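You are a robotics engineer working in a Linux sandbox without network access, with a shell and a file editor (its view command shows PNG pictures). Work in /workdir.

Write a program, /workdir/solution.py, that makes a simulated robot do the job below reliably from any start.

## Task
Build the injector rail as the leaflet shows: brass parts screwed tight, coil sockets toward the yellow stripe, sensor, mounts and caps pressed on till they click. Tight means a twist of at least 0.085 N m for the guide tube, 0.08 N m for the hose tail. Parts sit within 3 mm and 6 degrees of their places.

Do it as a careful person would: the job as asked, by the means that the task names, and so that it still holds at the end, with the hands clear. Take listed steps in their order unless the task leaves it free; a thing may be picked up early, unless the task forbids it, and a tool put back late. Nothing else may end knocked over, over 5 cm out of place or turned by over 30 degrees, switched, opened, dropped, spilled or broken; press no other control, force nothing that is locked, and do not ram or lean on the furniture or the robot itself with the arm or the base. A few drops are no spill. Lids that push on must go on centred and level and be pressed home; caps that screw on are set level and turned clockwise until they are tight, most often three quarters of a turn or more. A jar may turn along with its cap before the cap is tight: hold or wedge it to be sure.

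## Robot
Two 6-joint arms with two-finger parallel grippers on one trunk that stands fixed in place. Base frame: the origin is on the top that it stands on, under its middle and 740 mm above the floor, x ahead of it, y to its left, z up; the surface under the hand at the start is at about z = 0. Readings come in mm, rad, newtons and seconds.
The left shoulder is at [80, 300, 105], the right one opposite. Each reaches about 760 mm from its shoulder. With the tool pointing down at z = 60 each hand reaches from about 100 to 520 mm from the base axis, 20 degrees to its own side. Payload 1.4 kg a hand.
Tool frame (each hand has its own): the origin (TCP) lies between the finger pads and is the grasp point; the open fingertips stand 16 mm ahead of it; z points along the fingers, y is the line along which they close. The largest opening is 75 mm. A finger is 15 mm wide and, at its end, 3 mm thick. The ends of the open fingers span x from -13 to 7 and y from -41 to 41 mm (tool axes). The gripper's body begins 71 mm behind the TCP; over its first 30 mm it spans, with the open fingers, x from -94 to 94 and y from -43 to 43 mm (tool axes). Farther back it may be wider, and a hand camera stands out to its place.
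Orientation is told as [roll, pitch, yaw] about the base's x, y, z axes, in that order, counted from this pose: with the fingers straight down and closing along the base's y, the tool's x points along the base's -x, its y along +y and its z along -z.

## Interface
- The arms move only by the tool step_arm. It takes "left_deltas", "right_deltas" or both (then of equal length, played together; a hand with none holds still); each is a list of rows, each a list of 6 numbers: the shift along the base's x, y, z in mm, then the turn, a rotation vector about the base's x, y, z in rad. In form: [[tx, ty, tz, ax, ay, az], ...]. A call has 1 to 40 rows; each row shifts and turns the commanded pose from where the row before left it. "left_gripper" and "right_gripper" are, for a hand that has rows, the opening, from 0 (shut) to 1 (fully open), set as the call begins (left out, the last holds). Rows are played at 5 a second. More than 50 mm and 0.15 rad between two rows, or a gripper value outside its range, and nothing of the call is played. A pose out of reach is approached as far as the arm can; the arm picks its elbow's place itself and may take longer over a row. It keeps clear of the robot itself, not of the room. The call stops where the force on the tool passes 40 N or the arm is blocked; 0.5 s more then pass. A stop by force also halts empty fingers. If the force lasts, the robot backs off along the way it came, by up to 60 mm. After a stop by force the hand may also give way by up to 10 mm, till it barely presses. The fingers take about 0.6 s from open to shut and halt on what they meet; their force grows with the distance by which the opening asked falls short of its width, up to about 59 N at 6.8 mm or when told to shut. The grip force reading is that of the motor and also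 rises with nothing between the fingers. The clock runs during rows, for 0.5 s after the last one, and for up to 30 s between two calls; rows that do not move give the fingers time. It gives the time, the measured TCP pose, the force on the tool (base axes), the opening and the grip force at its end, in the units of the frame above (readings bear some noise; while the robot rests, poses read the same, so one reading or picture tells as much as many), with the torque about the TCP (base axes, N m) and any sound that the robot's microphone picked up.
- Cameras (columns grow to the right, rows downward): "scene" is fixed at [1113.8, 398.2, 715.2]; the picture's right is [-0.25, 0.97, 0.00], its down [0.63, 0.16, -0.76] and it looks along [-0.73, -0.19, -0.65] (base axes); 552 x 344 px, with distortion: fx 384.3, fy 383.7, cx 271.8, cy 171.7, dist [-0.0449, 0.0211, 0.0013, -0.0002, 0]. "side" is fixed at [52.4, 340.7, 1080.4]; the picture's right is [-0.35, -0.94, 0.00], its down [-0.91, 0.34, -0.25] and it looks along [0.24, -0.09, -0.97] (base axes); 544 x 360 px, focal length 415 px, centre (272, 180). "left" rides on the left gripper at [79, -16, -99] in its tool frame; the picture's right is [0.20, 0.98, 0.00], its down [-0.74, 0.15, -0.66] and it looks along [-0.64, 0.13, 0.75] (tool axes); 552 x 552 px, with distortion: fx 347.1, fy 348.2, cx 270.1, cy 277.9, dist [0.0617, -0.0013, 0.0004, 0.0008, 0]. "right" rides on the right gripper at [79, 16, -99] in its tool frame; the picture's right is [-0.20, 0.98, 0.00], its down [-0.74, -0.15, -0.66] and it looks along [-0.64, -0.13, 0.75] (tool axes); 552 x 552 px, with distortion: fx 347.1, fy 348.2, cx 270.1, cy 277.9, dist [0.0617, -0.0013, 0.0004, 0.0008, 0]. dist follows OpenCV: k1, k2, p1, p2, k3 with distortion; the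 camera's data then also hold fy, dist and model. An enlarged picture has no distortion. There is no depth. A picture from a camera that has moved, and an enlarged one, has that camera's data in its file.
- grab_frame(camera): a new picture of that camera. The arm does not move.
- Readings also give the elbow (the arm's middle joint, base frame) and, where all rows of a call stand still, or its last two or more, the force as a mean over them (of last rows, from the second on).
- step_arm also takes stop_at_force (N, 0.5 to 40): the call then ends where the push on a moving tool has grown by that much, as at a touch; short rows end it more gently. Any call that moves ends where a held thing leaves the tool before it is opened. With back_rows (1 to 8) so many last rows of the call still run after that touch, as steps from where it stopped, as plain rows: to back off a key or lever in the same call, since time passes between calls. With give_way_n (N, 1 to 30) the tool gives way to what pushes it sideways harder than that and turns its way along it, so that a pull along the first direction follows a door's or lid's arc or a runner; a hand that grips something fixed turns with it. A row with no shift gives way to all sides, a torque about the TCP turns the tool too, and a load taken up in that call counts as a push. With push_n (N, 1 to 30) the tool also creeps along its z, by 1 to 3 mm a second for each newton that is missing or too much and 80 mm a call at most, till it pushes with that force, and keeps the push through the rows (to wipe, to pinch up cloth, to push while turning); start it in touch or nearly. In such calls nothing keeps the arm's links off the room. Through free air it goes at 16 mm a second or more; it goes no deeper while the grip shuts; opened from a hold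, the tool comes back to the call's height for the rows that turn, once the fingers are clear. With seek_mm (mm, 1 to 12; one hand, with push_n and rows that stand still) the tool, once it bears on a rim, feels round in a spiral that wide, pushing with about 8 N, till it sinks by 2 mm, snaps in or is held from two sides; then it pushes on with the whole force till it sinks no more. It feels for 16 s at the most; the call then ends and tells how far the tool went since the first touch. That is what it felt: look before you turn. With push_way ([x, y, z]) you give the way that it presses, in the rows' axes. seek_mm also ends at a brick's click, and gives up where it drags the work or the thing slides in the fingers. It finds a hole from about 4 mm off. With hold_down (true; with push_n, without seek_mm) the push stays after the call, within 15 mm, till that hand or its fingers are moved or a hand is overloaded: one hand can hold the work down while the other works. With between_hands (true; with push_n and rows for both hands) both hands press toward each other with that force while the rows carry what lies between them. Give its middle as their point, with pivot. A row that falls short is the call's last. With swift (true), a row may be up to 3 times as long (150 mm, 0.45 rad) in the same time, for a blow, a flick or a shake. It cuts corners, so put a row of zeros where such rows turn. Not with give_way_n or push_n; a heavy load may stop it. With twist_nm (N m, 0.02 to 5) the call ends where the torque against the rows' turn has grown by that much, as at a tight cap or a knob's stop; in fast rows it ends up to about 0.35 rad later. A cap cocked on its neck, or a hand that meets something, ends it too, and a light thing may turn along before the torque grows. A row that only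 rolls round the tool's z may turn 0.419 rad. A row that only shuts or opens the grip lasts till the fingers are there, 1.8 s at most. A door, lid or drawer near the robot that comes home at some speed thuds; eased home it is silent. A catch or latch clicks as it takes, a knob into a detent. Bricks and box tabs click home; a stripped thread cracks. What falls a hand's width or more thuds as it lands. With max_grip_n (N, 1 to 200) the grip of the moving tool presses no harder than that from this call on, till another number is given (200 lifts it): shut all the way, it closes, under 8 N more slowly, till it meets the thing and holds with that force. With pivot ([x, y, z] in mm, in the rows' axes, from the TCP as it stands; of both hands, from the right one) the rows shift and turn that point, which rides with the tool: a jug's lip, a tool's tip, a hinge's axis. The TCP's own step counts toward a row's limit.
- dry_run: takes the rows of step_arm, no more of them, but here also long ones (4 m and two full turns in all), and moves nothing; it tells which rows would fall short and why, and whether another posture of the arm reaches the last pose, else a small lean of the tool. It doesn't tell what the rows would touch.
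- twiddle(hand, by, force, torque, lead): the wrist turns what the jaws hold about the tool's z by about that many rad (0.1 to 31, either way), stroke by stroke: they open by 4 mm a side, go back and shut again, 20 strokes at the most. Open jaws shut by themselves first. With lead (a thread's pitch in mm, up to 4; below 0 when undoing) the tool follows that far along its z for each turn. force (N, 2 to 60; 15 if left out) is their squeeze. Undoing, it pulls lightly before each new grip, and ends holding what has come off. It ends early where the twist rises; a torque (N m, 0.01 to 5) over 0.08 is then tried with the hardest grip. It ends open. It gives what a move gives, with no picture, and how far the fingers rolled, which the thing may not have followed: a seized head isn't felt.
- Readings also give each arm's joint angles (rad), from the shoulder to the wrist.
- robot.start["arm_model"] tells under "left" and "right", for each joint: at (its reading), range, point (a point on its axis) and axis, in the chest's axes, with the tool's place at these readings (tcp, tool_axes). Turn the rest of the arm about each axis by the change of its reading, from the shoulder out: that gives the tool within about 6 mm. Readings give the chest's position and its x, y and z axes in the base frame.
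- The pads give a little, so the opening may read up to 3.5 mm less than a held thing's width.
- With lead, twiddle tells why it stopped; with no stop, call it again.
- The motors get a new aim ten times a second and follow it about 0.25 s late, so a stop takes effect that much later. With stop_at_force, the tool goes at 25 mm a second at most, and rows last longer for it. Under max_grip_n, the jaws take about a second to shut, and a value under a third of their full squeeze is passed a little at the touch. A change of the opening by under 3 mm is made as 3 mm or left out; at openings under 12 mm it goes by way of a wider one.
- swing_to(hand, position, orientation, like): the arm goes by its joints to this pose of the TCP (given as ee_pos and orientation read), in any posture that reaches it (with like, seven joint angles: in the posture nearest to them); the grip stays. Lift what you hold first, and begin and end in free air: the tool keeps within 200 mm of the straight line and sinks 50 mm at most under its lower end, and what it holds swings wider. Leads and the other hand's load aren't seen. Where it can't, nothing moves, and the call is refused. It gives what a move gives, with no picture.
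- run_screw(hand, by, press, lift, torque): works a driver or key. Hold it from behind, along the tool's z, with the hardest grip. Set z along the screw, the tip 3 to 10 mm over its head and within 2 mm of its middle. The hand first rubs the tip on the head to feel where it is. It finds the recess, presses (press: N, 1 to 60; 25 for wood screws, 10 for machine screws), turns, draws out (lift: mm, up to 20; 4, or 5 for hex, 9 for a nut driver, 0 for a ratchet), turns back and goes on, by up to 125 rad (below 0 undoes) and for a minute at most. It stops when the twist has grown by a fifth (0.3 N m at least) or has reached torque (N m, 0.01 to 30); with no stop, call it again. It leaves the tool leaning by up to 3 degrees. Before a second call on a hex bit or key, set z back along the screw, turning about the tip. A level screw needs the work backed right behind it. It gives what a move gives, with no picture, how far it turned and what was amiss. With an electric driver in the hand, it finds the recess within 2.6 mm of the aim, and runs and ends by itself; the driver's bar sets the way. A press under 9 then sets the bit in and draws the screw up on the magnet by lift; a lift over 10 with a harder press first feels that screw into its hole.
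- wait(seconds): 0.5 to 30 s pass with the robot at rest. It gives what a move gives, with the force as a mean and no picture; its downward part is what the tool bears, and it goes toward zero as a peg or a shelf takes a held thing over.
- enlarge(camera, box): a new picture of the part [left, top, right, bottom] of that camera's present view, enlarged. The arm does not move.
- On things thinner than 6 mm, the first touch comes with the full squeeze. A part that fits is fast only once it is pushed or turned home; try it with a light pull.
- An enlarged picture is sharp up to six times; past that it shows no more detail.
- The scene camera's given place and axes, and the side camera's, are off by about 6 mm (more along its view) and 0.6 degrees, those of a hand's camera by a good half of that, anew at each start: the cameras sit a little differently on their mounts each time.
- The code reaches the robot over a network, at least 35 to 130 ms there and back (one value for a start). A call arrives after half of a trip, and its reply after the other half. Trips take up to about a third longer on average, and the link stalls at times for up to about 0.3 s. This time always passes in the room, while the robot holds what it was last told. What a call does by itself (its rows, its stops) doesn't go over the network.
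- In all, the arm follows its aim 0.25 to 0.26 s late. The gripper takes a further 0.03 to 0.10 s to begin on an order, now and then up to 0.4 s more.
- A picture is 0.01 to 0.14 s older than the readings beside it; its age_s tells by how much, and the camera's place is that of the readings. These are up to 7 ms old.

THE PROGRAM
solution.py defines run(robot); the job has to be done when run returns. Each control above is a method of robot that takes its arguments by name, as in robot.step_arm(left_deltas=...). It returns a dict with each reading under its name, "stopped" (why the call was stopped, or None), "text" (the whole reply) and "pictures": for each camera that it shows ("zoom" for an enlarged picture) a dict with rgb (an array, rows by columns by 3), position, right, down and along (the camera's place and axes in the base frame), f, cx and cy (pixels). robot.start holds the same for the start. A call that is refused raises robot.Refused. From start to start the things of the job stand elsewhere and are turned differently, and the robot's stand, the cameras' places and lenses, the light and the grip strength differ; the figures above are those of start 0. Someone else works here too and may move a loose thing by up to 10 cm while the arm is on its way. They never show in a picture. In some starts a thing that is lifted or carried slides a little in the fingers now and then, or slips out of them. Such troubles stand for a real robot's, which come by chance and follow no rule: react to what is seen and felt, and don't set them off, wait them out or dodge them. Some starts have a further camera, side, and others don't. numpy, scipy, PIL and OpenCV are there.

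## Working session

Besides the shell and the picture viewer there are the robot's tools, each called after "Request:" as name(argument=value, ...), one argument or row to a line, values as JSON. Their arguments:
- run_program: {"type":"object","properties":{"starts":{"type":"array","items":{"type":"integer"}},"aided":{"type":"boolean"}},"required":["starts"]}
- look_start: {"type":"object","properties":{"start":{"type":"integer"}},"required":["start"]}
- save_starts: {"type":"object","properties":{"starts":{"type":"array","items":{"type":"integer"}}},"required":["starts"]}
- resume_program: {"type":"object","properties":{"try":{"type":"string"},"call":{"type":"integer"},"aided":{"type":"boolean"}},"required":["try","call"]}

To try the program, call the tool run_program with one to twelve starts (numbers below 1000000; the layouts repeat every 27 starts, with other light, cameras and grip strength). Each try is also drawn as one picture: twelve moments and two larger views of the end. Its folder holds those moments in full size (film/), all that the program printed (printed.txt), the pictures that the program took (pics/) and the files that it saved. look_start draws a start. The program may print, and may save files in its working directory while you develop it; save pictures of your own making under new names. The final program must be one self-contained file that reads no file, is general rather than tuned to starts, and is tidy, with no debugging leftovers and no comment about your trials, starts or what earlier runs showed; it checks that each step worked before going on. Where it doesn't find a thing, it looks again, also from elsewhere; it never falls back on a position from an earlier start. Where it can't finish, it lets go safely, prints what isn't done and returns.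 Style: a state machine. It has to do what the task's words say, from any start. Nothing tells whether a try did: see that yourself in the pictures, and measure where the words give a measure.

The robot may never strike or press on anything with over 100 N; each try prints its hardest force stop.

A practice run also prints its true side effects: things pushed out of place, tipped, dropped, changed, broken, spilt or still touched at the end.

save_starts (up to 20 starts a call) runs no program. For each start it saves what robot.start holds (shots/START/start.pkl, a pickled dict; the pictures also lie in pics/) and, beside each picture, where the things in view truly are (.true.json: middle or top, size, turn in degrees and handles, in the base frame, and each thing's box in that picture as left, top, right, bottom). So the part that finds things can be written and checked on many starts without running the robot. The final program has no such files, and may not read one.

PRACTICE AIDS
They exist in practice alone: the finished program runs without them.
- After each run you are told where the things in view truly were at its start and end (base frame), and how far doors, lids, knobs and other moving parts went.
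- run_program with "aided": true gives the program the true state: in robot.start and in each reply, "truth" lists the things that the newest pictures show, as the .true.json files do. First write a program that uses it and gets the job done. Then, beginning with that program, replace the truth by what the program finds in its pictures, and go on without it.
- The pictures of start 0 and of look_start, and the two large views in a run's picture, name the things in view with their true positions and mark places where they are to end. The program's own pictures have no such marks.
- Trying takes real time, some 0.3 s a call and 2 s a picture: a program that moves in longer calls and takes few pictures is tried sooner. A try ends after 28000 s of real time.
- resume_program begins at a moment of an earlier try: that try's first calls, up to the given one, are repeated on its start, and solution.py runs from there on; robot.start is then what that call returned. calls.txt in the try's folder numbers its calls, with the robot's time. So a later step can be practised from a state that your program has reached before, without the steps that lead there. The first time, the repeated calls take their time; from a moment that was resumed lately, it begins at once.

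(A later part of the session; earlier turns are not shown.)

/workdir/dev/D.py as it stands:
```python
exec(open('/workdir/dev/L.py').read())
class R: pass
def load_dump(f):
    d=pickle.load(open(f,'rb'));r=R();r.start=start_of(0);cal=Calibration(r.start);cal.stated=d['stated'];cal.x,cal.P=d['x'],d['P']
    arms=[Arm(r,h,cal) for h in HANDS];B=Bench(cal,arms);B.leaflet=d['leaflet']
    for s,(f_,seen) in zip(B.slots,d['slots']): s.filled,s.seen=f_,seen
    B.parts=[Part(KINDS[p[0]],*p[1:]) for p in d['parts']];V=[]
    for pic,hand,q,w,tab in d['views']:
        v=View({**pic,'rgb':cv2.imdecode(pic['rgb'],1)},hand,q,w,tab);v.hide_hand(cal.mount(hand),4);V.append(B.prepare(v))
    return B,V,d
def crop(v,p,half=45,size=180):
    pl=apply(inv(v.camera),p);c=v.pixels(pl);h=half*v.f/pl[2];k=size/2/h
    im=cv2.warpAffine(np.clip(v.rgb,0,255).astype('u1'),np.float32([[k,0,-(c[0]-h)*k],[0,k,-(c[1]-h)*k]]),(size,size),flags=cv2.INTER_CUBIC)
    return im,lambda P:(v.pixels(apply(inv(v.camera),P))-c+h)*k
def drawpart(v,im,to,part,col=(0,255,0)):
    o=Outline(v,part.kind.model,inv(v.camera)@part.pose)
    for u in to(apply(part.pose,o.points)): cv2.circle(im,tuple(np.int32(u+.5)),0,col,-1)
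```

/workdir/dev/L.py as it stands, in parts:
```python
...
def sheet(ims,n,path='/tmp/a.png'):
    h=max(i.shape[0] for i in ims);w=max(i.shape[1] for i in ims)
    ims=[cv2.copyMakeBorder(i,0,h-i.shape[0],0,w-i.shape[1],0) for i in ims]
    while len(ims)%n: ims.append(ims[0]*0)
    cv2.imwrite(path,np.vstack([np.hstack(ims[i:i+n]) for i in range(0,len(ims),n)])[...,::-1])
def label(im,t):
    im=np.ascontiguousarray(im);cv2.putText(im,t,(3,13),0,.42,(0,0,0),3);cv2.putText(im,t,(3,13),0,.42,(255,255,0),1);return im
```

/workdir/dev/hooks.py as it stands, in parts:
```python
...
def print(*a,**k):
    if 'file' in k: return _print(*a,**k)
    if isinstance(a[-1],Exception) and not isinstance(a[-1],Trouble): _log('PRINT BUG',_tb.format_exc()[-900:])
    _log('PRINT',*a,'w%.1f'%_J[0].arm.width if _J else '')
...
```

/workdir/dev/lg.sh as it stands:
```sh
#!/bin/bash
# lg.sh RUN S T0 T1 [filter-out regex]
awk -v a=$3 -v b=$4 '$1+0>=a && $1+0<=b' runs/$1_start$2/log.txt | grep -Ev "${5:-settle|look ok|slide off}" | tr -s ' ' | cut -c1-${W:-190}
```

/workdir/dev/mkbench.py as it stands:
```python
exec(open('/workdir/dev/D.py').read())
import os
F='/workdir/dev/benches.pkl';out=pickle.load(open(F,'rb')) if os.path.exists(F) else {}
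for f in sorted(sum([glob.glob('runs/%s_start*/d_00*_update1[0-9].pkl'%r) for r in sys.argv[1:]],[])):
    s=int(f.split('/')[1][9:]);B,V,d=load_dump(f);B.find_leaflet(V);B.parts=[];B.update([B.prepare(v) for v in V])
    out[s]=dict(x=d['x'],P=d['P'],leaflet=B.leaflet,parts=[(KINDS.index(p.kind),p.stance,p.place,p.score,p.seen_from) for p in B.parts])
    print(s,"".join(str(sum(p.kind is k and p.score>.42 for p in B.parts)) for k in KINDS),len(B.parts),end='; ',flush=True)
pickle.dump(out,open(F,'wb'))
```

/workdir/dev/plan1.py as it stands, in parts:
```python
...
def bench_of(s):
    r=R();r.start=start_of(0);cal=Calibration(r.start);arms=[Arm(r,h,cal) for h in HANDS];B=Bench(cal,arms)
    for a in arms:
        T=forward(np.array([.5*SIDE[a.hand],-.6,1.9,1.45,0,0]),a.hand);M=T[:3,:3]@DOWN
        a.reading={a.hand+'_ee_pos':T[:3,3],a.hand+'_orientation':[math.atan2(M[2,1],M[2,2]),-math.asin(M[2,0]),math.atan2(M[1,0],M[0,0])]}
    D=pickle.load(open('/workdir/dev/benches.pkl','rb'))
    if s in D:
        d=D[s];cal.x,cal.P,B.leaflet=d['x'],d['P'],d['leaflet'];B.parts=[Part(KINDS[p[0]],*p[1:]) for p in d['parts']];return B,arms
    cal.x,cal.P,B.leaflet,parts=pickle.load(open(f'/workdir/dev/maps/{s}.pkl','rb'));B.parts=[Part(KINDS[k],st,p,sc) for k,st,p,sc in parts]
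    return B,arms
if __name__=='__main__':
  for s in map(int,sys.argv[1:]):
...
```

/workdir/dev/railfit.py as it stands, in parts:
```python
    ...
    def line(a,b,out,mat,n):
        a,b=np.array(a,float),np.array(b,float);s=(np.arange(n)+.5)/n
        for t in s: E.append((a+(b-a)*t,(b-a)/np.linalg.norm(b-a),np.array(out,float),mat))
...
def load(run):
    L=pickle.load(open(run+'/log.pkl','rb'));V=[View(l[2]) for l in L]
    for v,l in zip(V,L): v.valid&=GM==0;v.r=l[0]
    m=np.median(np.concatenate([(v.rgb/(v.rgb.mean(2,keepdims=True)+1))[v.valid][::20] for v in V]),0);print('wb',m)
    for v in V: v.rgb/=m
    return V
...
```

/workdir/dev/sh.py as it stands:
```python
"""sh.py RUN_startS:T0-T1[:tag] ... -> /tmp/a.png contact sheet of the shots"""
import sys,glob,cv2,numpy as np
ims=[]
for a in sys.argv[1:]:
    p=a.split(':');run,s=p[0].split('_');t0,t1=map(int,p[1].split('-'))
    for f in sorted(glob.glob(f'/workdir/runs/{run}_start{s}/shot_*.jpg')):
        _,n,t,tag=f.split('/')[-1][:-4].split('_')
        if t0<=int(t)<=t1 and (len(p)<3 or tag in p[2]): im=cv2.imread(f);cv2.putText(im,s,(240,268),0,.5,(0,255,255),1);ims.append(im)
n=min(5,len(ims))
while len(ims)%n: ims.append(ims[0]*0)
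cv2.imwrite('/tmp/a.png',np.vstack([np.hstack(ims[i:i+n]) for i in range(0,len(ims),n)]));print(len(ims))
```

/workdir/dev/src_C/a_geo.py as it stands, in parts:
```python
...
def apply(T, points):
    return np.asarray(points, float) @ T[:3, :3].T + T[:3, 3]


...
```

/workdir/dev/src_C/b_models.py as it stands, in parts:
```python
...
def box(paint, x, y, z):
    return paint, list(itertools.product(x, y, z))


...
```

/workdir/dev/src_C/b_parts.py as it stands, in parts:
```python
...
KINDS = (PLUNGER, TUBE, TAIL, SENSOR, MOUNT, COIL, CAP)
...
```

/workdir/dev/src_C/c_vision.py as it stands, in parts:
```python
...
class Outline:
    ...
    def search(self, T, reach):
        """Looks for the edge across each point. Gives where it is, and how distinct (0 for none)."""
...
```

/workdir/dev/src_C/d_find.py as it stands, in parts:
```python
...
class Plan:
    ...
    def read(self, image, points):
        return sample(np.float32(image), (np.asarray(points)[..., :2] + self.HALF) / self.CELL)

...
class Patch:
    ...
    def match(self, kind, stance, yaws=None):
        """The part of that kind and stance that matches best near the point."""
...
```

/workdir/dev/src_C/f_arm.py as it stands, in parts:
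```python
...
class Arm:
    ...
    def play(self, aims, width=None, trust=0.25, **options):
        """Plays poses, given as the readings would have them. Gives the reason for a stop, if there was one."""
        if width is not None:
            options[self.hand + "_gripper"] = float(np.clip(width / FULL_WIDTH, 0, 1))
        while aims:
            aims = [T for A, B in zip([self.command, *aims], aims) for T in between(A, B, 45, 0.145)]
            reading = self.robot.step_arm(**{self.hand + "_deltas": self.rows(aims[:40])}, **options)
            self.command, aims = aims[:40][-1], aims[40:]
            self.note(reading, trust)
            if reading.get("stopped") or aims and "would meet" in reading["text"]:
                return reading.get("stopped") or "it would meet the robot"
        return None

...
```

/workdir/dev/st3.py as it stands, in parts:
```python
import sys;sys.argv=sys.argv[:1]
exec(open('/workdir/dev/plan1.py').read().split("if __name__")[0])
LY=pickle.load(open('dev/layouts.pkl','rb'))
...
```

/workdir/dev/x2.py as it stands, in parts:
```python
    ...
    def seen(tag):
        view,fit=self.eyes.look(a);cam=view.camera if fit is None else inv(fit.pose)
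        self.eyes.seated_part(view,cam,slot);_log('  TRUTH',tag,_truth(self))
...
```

```bash
cd /workdir; cat > dev/audit.py <<'E'
import glob,re,collections,sys,numpy as np
C=collections.Counter();S=collections.defaultdict(list)
for f in sorted(sum([glob.glob('runs/%s_*/log.txt'%r) for r in sys.argv[1:]],[])):
    st=kind=None;out=[];s=f.split('/')[1]
    for l in open(f):
        m=re.match(r'\s*([\d.]+) ([A-Z_]+) #\d+ ?(.*)',l)
        if m:
            st=m[2]
            if m[3].strip(): kind=m[3].rsplit(' ',1)[0].split()[-1]
            continue
        t=l.split()[0] if l.split() else ''
        if '|' in l:
            x=l.split('|',1)[1].strip()
            if 'out of reach' in x: out.append('%s:%s/%s %s'%(t,st,kind,'MEET' if 'would meet' in x else 'reach'))
            if 'seek_mm' in l: out.append('%s:seek/%s'%(t,kind))
            for h in re.findall(r'heard:? ([^|]{0,60})',x): C[re.sub(r'[\d.]+','#',h)[:50]]+=1
        m=re.search(r'settle ([\d.]+)',l)
        if m: S['settle '+st].append(float(m[1]))
        if m and float(m[1])>5.5: out.append('%s:%s/%s settle %s'%(t,st,kind,m[1]))
        m=re.search(r'seated (.*?) (p\[.*?\]|NONE).*sup ([\d.]+)',l)
        if m:
            S['seated '+m[1]].append(float(m[3]))
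            if m[2]=='NONE': out.append('%s:%s/%s NONE'%(t,st,kind))
        m=re.search(r"held \['([\d.]+)', '([\d.]+)'.*now (\w)",l)
        if m:
            S['held '+kind].append(max(float(m[1]),float(m[2])))
            if m[3]=='N': out.append('%s:%s/%s heldNone'%(t,st,kind))
        m=re.search(r"loose .* sup ([\d.]+) [uli]",l)
        if m: S['loose '+kind].append(float(m[1]))
        if 'look REJ' in l: C['rail REJ '+str(st)]+=1
        if 'look no rail' in l and st in('ALIGN','CHECK','SCREW'): C['no rail '+st]+=1
    print(s,*out[:14],len(out))
print(C)
for k in sorted(S):
    if not k.startswith('settle'): print(k,len(S[k]),np.percentile(S[k],[0,2,10,50]).round(2),end='; ')
E
python dev/audit.py 029 022 | cut -c1-2500
```

```text
022_start0 236.8:PICK/coil heldNone 1
022_start1 510.8:PICK/coil heldNone 517.3:SET_DOWN/coil heldNone 2
022_start15 270.5:PICK/cap heldNone 1
022_start16 0
022_start18 0
022_start19 0
022_start22 0
022_start23 237.6:PICK/coil heldNone 1
022_start24 0
022_start26 222.0:PICK/coil heldNone 1
022_start6 0
022_start8 0
029_start81 899.3:PICK/tube settle 8.7 1235.4:LET_GO/mount settle 6.1 1332.6:seek/mount 1425.7:SET_DOWN/sensor settle 5.7 1472.6:PRESS/sensor settle 6.9 5
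029_start82 162.6:LET_GO/plunger settle 5.8 485.2:seek/tube 741.0:seek/tube 1264.4:PRESS/mount settle 6.3 1814.8:PRESS/cap settle 6.7 5
029_start83 1701.5:seek/sensor 1736.5:seek/sensor 1773.9:seek/sensor 1810.5:seek/sensor 1836.0:seek/sensor 1865.3:seek/sensor 6
029_start84 140.1:seek/plunger 1869.0:SCREW/tube reach 2128.1:seek/mount 2499.7:SET_DOWN/tail settle 6.0 2984.5:seek/coil 2999.5:CHECK/coil NONE 3018.7:CHECK/coil NONE 3108.8:seek/coil 3259.5:seek/cap 3438.9:PRESS/cap settle 7.2 10
029_start85 732.1:seek/tube 942.6:seek/tube 2
029_start86 135.9:seek/plunger 168.4:seek/plunger 188.8:seek/plunger 263.5:LET_GO/plunger settle 5.6 1145.0:LET_GO/mount settle 6.7 1613.3:LET_GO/coil settle 5.7 1728.5:PRESS/cap settle 5.8 7
029_start87 112.8:seek/plunger 148.2:LET_GO/plunger settle 5.6 860.9:PICK/tube heldNone 865.0:SET_DOWN/tube heldNone 1345.6:PRESS/sensor settle 6.0 1693.2:seek/coil 1851.9:CHECK/cap NONE 1863.8:PRESS/cap settle 6.6 8
029_start88 1124.3:PRESS/mount settle 7.3 1472.7:PRESS/sensor MEET 1535.2:PICK/tail heldNone 1963.1:PRESS/cap settle 7.0 4
029_start89 113.8:LET_GO/plunger settle 6.6 1471.5:seek/coil 1616.9:PRESS/cap settle 7.0 1698.4:PRESS/cap settle 7.1 4
029_start90 173.9:LET_GO/plunger settle 6.0 953.0:seek/tube 1251.6:SET_DOWN/sensor settle 5.6 3
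029_start91 1581.4:PICK/cap heldNone 1627.6:PICK/cap heldNone 1733.3:PICK/cap heldNone 1788.0:PRESS/cap settle 7.2 4
029_start92 1169.0:PRESS/sensor settle 7.1 1
Counter({'snap': 76, 'rail REJ FIND': 10, 'rail REJ ALIGN': 9, 'rail REJ CHECK': 9, 'rail REJ APPROACH': 3, 'rail REJ COMB': 2, 'snap stopped in row # (left hand): it sank and bea': 2, 'rail REJ SEARCH': 1, 'snap stopped in row # (right hand): it sank and be': 1})
held cap 130 [0.11 0.22 0.58 0.91]; held coil 195 [0.31 0.37 0.48 0.67]; held mount 127 [0.42 0.67 0.73 0.84]; held plunger 112 [0.61 0.66 0.72 0.83]; held sensor 47 [0.48 0.57 0.64 0.78]; held tail 71 [0.29 0.41 0.64 0.86]; held tube 249 [0.22 0.6  0.77 0.9 ]; loose cap 157 [0.54 0.58 0.67 0.92]; loose coil 234 [0.51 0.52 0.61 0.73]; loose mount 89 [0.65 0.68 0.73 0.88]; loose plunger 118 [0.51 0.53 0.65 0.76]; loose sensor 49 [0.58 0.62 0.72 0.81]; loose tail 49 [0.57 0.65 0.69 0.83]; loose tube 169 [0.65 0.71 0.76 0.89]; seated cap 90 [0.43 0.48 0.65 0.92]; seated coil 109 [0.07 0.56 0.67 0.73]; seated guide tube 186 [0.55 0.6  0.72 0.9 ]; seated hose tail 48 [0.73 0.79 0.82 0.94]; seated mount 45 [0.73 0.73 0.82 0.88]; seated plunger 46 [0.54 0.55 0.58 0.7 ]; seated sensor 22 [0.76 0.77 0.81 0.88]; 
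```

```bash
cd /workdir; W=215 dev/lg.sh 029 83 1685 1745 "settle|look ok|slide off|ALIGN|INSERT" | sed 's/step_arm//; s/tcp//' ; echo ...; W=215 dev/lg.sh 029 83 1860 1900 "settle|look ok|slide off|ALIGN|INSERT"| sed 's/step_arm//; s/tcp//'; echo; W=200 dev/lg.sh 029 84 2965 3020 "settle|look ok|slide off|ALIGN|INSERT"| sed 's/step_arm//; s/tcp//'; python dev/sh.py 029_83:1685-1712 029_84:2965-3030 029_87:1850-1858 029_87:860-866 029_88:1535-1536
```

```text
1701.5 #925  {'push_n': 6, 'seek_mm': 4} F [ 1.1 -2.4 8.6] M [-71. 40. -10.] w 16.7  [315.6 250.2 83.4] | the left tool went since the first touch: [0.5, -6.4, 5.5]
1703.4 #926  {'push_n': 3} F [0.1 0.8 6.5] M [-64. 33. -10.] w 16.7  [315.2 250.3 83.4] | 
1705.4 #927  {'push_n': 3} F [1.5 0. 6.2] M [-67. 25. 2.] w 16.7  [314.5 250.2 82.9] | 
1706.2 foot [-1. -5.2 19.2] ax [-0.7 -2.5]
1708.1 held ['0.62', '0.51'] w16.7 was p[-19.8 0. 20.8] ax[ 49.9 -0.3 -28.1] now p[-19.7 -0.1 20.9] ax[ 49.8 -0.1 -28.4]
1710.7 held ['0.73', '0.49'] w16.7 was p[-19.7 -0.1 20.9] ax[ 49.8 -0.1 -28.4] now p[-19.7 0. 20.8] ax[ 50. -0.3 -28.1]
1715.6 foot [ 1. 0.2 14.7] ax [-0.4 -0.2]
1717.5 #942  {'push_n': 3} F [-0.2 0.1 5.2] M [-61. 26. 2.] w 16.7  [315.1 257.5 78.2] | 
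1719.5 #943  {'push_n': 3} F [-0.4 -0.6 5. ] M [-65. 24. 4.] w 16.7  [315.3 257.7 78.3] | 
1736.5 #944  {'push_n': 6, 'seek_mm': 4} F [-0.4 1.6 8.8] M [-73. 33. -7.] w 16.7  [314.1 250. 82.4] | the left tool went since the first touch: [-0.3, -7.0, 5.1]
1738.5 #945  {'push_n': 3} F [0.8 0.9 8. ] M [-73. 34. -2.] w 16.7  [313.6 250.2 82.5] | 
1740.5 #946  {'push_n': 3} F [1.2 0.6 6.8] M [-70. 25. -6.] w 16.7  [313.1 250.5 82.2] | 
1741.2 foot [-2. -5.6 19.2] ax [ 0.4 -3.2]
1743.4 held ['0.69', '0.50'] w16.7 was p[-19.7 0. 20.8] ax[ 50. -0.3 -28.1] now p[-19.6 -0.1 20.8] ax[ 49.9 -0.1 -28.2]
...
1865.3 #1018  {'push_n': 6, 'seek_mm': 4} F [-0.5 0.5 1.1] M [ 3. 2. -1.] w 16.7  [315.6 258.6 65.8] | the left tool went since the first touch: [0.0, 2.6, -5.6] stopped in row 3 (left hand): it sank and 
1867.2 #1019  {'push_n': 3} F [-0.9 0.6 6. ] M [-67. 27. -12.] w 16.7  [315.4 258.3 64.8] | 
1867.2 foot [1.1 0. 0.7] ax [-0. 3.]
1867.2 LET_GO #1019 
1870.8 CHECK #1022 sensor -104
1870.8 seated sensor p[ 0.1 -0. -0.6] ax[-1.4 -1. 57.3] yaw -1.1 sup 0.88 len 49
1870.8 PRESS #1023 
1879.1 #1027  {'push_n': 5} F [ 3.3 -1.4 7.1] M [4. 4. 0.] w 0.0  [324.6 265.6 93.5] | 
1880.4 #1028  {'push_n': 11} F [ 2.9 -0.2 11.2] M [ 2. 12. -5.] w 0.0  [324.1 265.3 93. ] | 
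1881.8 #1029  {'push_n': 17} F [ 1.6 -0.2 15.1] M [ 2. 10. -5.] w 0.0  [324.5 265.4 92.2] | heard: snap
1883.6 CHECK #1030 sensor -104
1883.6 seated sensor p[ 0. -0.2 -1.1] ax[-0.5 -0. 57.3] yaw 0.4 sup 0.93 len 67
1883.6 FIND #1031 hose tail 104
1886.2 look no rail
1886.2 loose hose tail lying [193.1 0.9 9.8] sup 0.33 None
1886.2 FIND #1034 hose tail 104
1890.2 look no rail
1890.2 loose hose tail lying [ 193.1 -252.8 9.8] sup 0.77 lying d[-0.1 -0.1 -0.2] z-0.2 dyaw -6
1890.2 PLAN #1037 
1890.2 plan hose tail lying [ 193. -252.9 9.6] score 0.77 left cost 24.4 tilt 124 open 31 -> ('lying', array([ 140. , -100. , 9.8]))
1890.2 APPROACH #1037 
1895.9 loose hose tail lying [ 193. -252.9 9.6] sup 0.83 lying d[-0.1 -0.1 -0.3] z-0.5 dyaw 0
1895.9 PICK #1039 

2970.3 look REJ sup 0.38 len 119 sur 1.7
2970.3 held ['0.73', '0.73'] w41.6 was p[ 7.5 6.8 25.7] ax[-28.2 -0.1 -49.9] now p[ 7.7 6.9 25.5] ax[-28.2 -0.1 -49.9]
2976.0 foot [ 0. -1.3 44. ] ax [-0.4 0.3]
2978.0 #1501  {'push_n': 3} F [2.4 2.3 1.4] M [-1. 3. -2.] w 41.6  [487.2 -41. 98.5] | 
2980.1 #1502  {'push_n': 3} F [3.2 2.8 5.1] M [3. 8. 1.] w 41.6  [486.7 -41. 98. ] | 
2984.5 #1503  {'push_n': 6, 'seek_mm': 4} F [ 0.5 -0.4 1. ] M [-9. 8. -1.] w 41.6  [489.2 -42.8 70.1] | the right tool went since the first touch: [2.6, -1.8, -27.8] stopped in row 3 (right
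2986.5 #1504  {'push_n': 3} F [2.6 2. 6. ] M [ 3. 18. 0.] w 41.6  [489.2 -42.8 69.6] | 
2986.5 foot [-0.9 -3.5 -1.6] ax [-0.8 1.9]
2986.5 LET_GO #1504 
2990.1 CHECK #1507 coil -63
2990.1 look REJ sup 0.40 len 102 sur 1.2
2990.1 seated coil p[ 0.5 2. -1.2] ax[-0.6 -0.1 57.3] yaw -4.0 sup 0.55 len 91
2990.1 TURN_COIL #1509 
2996.2 PRINT Trouble: something is in the way under the hand w36.6
2996.2 PUT_BACK #1511 
2996.2 BACK_OFF #1511 
2999.5 CHECK #1514 coil -63
2999.5 look REJ sup 0.30 len 71 sur 3.9
2999.5 seated coil NONE sup 0.07 len 120
3003.4 seated coil p[-1.1 0.3 -1.5] ax[-0.7 0.2 57.3] yaw -17.6 sup 0.74 len 102
3003.4 TURN_COIL #1520 
3018.7 CHECK #1531 coil -63
3018.7 look REJ sup 0.34 len 84 sur 3.8
3018.7 seated coil NONE sup 0.12 len 118
20
```

View /tmp/a.png

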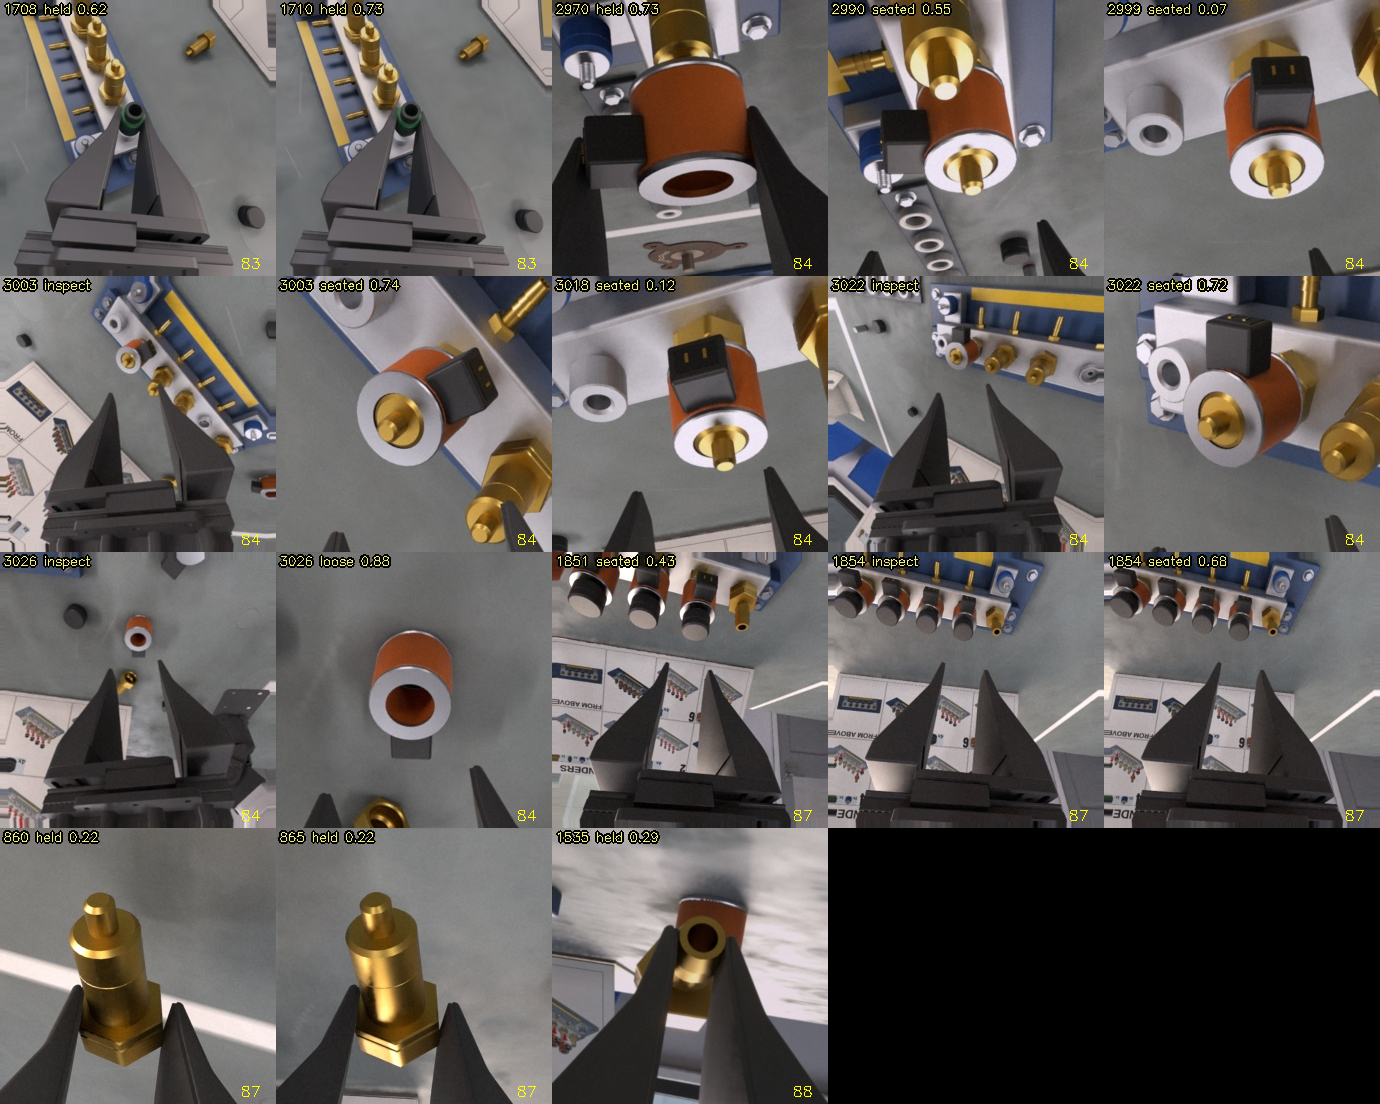

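```bash
cd /workdir; cat dev/exp_env.py | head -50; cat runs/004_start0/printed.txt | cut -c1-200 | head -30; ls runs/006_start0 runs/004_start0
```

```text
def run(robot):
    r=robot.start; log=[]; h='left'
    def step(rows,**k):
        nonlocal r
        r=robot.step_arm(left_deltas=rows,**k); return r
    def move(qt,g=0.0):
        q0=ik(read_pose(r,h),h)
        Ts,rows=joint_path(q0,np.array(qt,float),h,40,0.13)
        for i in range(0,len(rows),39): step(rows[i:i+39]+[[0]*6]*(i+39>=len(rows)),left_gripper=g)
        if r['stopped']: print('stopped',r['stopped'])
    sc=r['pictures']['scene']; Rs=np.array([sc['right'],sc['down'],sc['along']]).T; ps=np.array(sc['position'])
    q=read_q(r,h); move([q[0],-.1,1.45,1.45,0,0],1.0)
    p=np.array([330,480,200.]); d=p-ps; d/=np.linalg.norm(d)
    z=np.array([0,0,-1.])-d*(-d[2]); z/=np.linalg.norm(z)
    for name,y in (('side',d),('side2',-d),('back',np.cross(z,d)),('back2',-np.cross(z,d))):
        T=pose(np.array([np.cross(y,z),y,z]).T,p); q=ik(T,h)
        if not within(q): print(name,'no',q); continue
        for g in (1.0,0.0) if name[0]=='b' else (0.0,):
            move(q,g); step([[0]*6]*3,left_gripper=g)
            for back,k in ((35,6),(70,3)):
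                c=(p-z*back-T[:3,0]*20-ps)@Rs; u,v=c[:2]/c[2]*sc['f']+[sc['cx'],sc['cy']]
                w,hh=276/k,172/k
                pic=robot.enlarge(camera='scene',box=[int(u-w),int(v-hh),int(u+w),int(v+hh)])['pictures']['zoom']
                log.append((name,g,read_pose(r,h),pic))
    pickle.dump(log,open('log.pkl','wb'))
    a=1.2; P=np.array([60+330*math.cos(a),300+330*math.sin(a),0])
    def touch(name,R,z0,g):
        T=pose(R,P+[0,0,z0]); q=ik(T,h)
        if not within(q): print(name,'no',q); return
        move(q,g); e=[(read_pose(r,h)[:3,3]-T[:3,3]).round(1)]
        for _ in range(2):
            step(rows_between([read_pose(r,h),T])+[[0]*6]); e.append((read_pose(r,h)[:3,3]-T[:3,3]).round(1))
        f0=r['left_contact_force']; t0=r['t']
        step([[0,0,-4,0,0,0]]*int(z0/4+1),stop_at_force=6)
        print(name,*e,'z',round(r['left_ee_pos'][2],1),np.round(np.array(r['left_contact_force'])-f0),r['left_torque'],round(r['t']-t0,1),(r['stopped'] or '')[:60])
        step([[0,0,25,0,0,0]]*3)
    A=rz(a)
    touch('down',A@DOWN,60,0.3)
    for t in (35,45,55,65,80): touch('cam%d'%t,A@ry(-math.radians(t))@DOWN,50+t*.9,0.3)
    touch('down',A@DOWN,60,0.3)
    for t in (40,55,70): touch('closing%d'%t,A@ry(-math.radians(t))@rz(1.57)@DOWN,50+t*.9,0.3)
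    touch('down',A@DOWN,60,0.3)
    for t in (30,40,50,65): touch('back%d'%t,A@rz(-1.57)@ry(math.radians(t))@DOWN,50+t*.9,0.3)
    print(r['text'])
zero 0.73 [] 0.8 [398.3, 296.1, 108.4] [-0.007, 0.021, -0.002] [-0.8, -0.3, -0.3] [0.009, 0.452, 0.0, 1.339, 1.372, 1.564, 0.005] None
t: 0.8
left_ee_pos: [398.3, 296.1, 108.4]
left_orientation: [-0.007, 0.021, -0.002]
left_contact_force: [-0.8, -0.3, -0.3]
left_mean force: [0.11, -0.12, 0.17]
left_torque: [-0.02, -0.03, -0.03]
left_gripper_width: 74.9
left_gripper_force: 0.1
left_joint angles: [0.009, 0.452, 0.0, 1.339, 1.372, 1.564, 0.005]
left_elbow: [195.1, 299.1, 342.9]
right_ee_pos: [394.9, -296.5, 120.8]
right_orientation: [0.003, 0.047, -0.004]
right_contact_force: [-0.8, 0.8, 0.6]
right_mean force: [-0.09, 0.01, 0.48]
right_torque: [0.0, -0.02, 0.01]
right_gripper_width: 74.9
right_gripper_force: 0.1
right_joint angles: [0.007, 0.466, 0.0, 1.274, 1.449, 1.566, 0.01]
right_elbow: [198.9, -299.1, 341.0]
left joints allow a turn about the tool's z of: [2.094, -2.094]
chest position: [0.2, 0.0, 105.0]
chest axes: [[1.0, 0.0, 0.0], [0.0, 1.0, 0.0], [0.0, 0.0, 1.0]]
dict_keys(['stopped', 'text', 't', 'left_ee_pos', 'left_orientation', 'left_contact_force', 'left_mean force', 'left_torque', 'left_gripper_width', 'left_gripper_force', 'left_joint angles', 'left_elb
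zero 1.56 [] 1.7 [398.3, 296.1, 108.4] [-0.007, 0.021, -0.002] [0.2, 0.4, 0.6] [0.009, 0.452, 0.0, 1.339, 1.372, 1.564, 0.005] None
up60 2.58 [] 2.9 [405.0, 295.9, 147.3] [-0.007, -0.014, -0.002] [-0.7, -1.0, -1.1] [0.009, 0.463, 0.0, 1.162, 1.503, 1.564, 0.005] None
zero 3.24 [] 3.7 [405.1, 296.0, 147.2] [-0.007, -0.014, -0.002] [-1.8, -0.1, -1.0] [0.009, 0.463, 0.0, 1.162, 1.503, 1.564, 0.005] None
down60 4.38 [] 5.0 [398.6, 295.6, 85.7] [-0.007, 0.03, -0.002] [3.3, 0.1, 1.2] [0.009, 0.463, 0.0, 1.412, 1.295, 1.564, 0.007] None
zero 5.26 [] 6.2 [398.3, 295.7, 85.9] [-0.007, 0.03, -0.002] [2.2, -0.2, 1.1] [0.009, 0.463, 0.0, 1.412, 1.295, 1.564, 0.007] None
y+1 6.55 [] 7.1 [398.5, 296.2, 85.9] [-0.007, 0.028, -0.002] [2.7, -0.6, 1.0] [0.007, 0.463, 0.0, 1.412, 1.295, 1.564, 0.005] None
runs/004_start0:
calls.txt
film.png
printed.txt
solution.py

runs/006_start0:
calls.txt
film.png
printed.txt
solution.py
```

```bash
cd /workdir; grep -l "cam35" runs/*/printed.txt | while read f; do echo $f; grep -E "^(down|cam|closing|back)" $f | cut -c1-170; done; ls runs/008_start6 runs/009_start0 runs/010_start6; python - <<'E'
exec(open('/workdir/dev/L.py').read())
f=[f for f in glob.glob('runs/00[89]*/log.pkl')+glob.glob('runs/010*/log.pkl') if 'cam35' in open(f[:-7]+'printed.txt').read()]
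L=pickle.load(open(f[0],'rb'));ims=[]
for name,g,T,p in L[:8]:
    if name in('side','back'): ims.append(label(p['rgb'].copy(),name))
sheet(ims,2)
E
```

```text
runs/008_start6/printed.txt
down [ 1.8 -0.5  2.3] [0.7 2.2 0.2] [-0.8  0.8 -1.2] z 19.9 [ 0. -1. -0.] [-0.06, 0.03, 0.02] 3.4 stopped in row 13 (left hand): the force on the tool changed
cam35 [-0.6  0.1  1. ] [ 0.2 -0.1  0.9] [-0.1 -0.3 -0.1] z 24.4 [ 0. -2.  0.] [-0.11, 0.06, -0.01] 4.0 stopped in row 17 (left hand): the force on the tool changed
cam45 [ 0.4 -0.4  1.4] [-0.5 -0.3  0.1] [-0.4 -0.4  0.2] z 24.9 [0. 2. 1.] [-0.12, 0.04, -0.03] 4.4 stopped in row 19 (left hand): the force on the tool changed
cam55 [-0.1  0.9  2. ] [ 0.  -0.2 -0.3] [-1.2 -0.3 -0.7] z 25.2 [-0.  0.  1.] [-0.12, 0.1, -0.03] 4.7 stopped in row 21 (left hand): the force on the tool changed
cam65 [-0.1 -0.7  1.9] [0.6 0.2 1.4] [ 0.3 -0.3 -0.3] z 51.1 [1. 1. 1.] [-0.37, 0.18, 0.13] 3.9 stopped in row 17 (left hand): the force on the tool changed
cam80 [1.4 0.5 0.4] [0.5 0.5 1.2] [-1.1  0.1  0.9] z 89.4 [-2. -2.  1.] [-0.64, 0.24, -0.07] 2.6 stopped in row 10 (left hand): the force on the tool changed
down [-2.2  0.4  4.6] [0.  0.6 1.2] [0.  0.8 0. ] z 52.8 [-0. -1. -1.] [0.0, 0.0, -0.01] 1.3 stopped in row 4 (left hand): the force on the tool changed 
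closing40 [ 2.5 -1.8  2.9] [-1.4  1.8  2. ] [-1.2  0.9  0.1] z 30.9 [ 1.  1. -1.] [-0.05, 0.03, 0.0] 3.8 stopped in row 16 (left hand): the force on the tool changed
closing55 [-0.3 -0.1  2.8] [-0.1 -0.4  1.9] [-0.3  1.   0.3] z 32.0 [-1. -0. -2.] [-0.08, 0.06, -0.02] 4.3 stopped in row 19 (left hand): the force on the tool changed
closing70 [-0.2  0.7  2. ] [ 0.  -0.1  0.4] [-0.1 -1.  -2. ] z 51.7 [-1.  1. -0.] [0.05, -0.02, 0.0] 4.0 stopped in row 17 (left hand): the force on the tool changed
down [-1.   0.9  4.3] [1.5 0.3 0.2] [-0.8 -1.6 -1.9] z 19.8 [-3. -2.  0.] [-0.02, 0.05, 0.0] 3.2 stopped in row 13 (left hand): the force on the tool changed
back30 [-1.3 -0.7  0.8] [-1.3  0.   0.9] [-0.6 -0.2 -1.1] z 20.9 [ 1. -0. -0.] [-0.02, 0.08, -0.02] 3.9 stopped in row 17 (left hand): the force on the tool changed
back40 [-0.6  0.8  2.7] [ 0.2 -0.1  1.2] [ 0.  -0.7 -0.6] z 24.0 [-0. -1.  0.] [-0.05, 0.01, -0.02] 4.3 stopped in row 19 (left hand): the force on the tool changed
back50 [-0.7  1.4  2.2] [0.  0.6 1.9] [0.5 0.1 1.6] z 71.2 [-0. -1. -1.] [-0.01, -0.04, 0.03] 2.1 stopped in row 8 (left hand): the force on the tool changed 
back65 no [ 0.72611455  0.72915805  1.53363124  1.65418171  0.93754    -0.68826466]
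runs/008_start6:
calls.txt
film.png
log.pkl
printed.txt
solution.py

runs/009_start0:
calls.txt
film.png
printed.txt
solution.py

runs/010_start6:
calls.txt
film.png
log.pkl
printed.txt
solution.py
```

View /tmp/a.png

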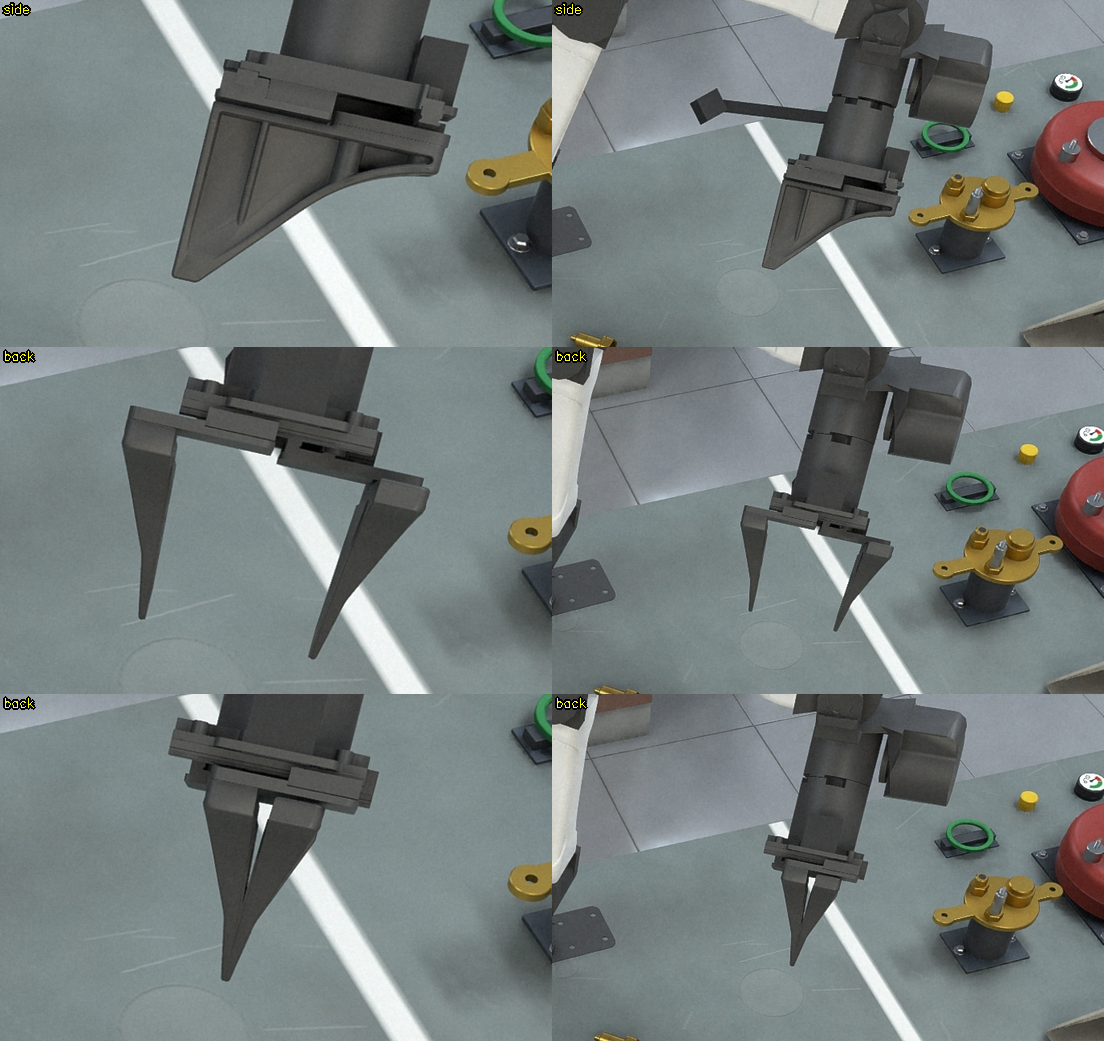

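```bash
cd /workdir; python dev/mkbench.py 029 2>&1 | tail -3; cat > dev/st4.py <<'E'
import sys;sys.argv=sys.argv[:1]
exec(open('/workdir/dev/plan1.py').read().split("if __name__")[0])
D=pickle.load(open('dev/benches.pkl','rb'));seen={}
for s in sorted(D): seen[s%27]=s
print(sorted(seen))
k=.9;box=(-450,600,-800,650);im=np.full((int((box[1]-box[0])*k),int((box[3]-box[2])*k),3),245,'u1')
px=lambda p:tuple(np.int32([(box[3]-p[1])*k,(box[1]-p[0])*k]))
col={'steel':(120,120,120),'brass':(200,160,0),'green':(0,170,0),'blue':(0,0,255),'orange':(255,80,0),'black':(0,0,0)}
for l,s in sorted(seen.items()):
    B,arms=bench_of(s);need={k_:sum(x.kind is k_ for x in B.slots) for k_ in KINDS}
    P=[p for k_ in KINDS for p in sorted([p for p in B.parts if p.kind is k_],key=lambda p:-p.score)[:need[k_]]]
    for p in P: cv2.circle(im,px(p.centre),4,col[p.kind.paint],-1 if p.score>.45 else 1)
    cv2.line(im,px(arms[0].shoulder),px(arms[1].shoulder),(255,150,150),1);cv2.putText(im,str(l),px(arms[0].shoulder),0,.4,(200,0,0))
    if B.leaflet is not None: cv2.line(im,px(apply(B.leaflet,(0,-210,0))),px(apply(B.leaflet,(0,210,0))),(150,150,255),1)
cv2.rectangle(im,px((49,149)),px((-49,-149)),(0,0,200),1)
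for x in range(-400,601,100): cv2.putText(im,str(x),px((x,640)),0,.4,(0,0,0))
for y in range(-700,601,100): cv2.putText(im,str(y),px((-440,y)),0,.4,(0,0,0))
sheet([im],1)
E
python dev/st4.py
```

```text
81 4411244 22; 82 4411244 20; 83 3411245 20; 84 4410244 26; 85 5411234 21; 86 3311244 20; 87 4411244 21; 88 3411235 22; 89 4411244 22; 90 2411244 21; 91 3411244 21; 92 4411245 22; [0, 1, 2, 3, 4, 5, 6, 7, 8, 9, 10, 11, 12, 13, 14, 15, 16, 17, 18, 19, 20, 21, 22, 23, 24, 25, 26]
```

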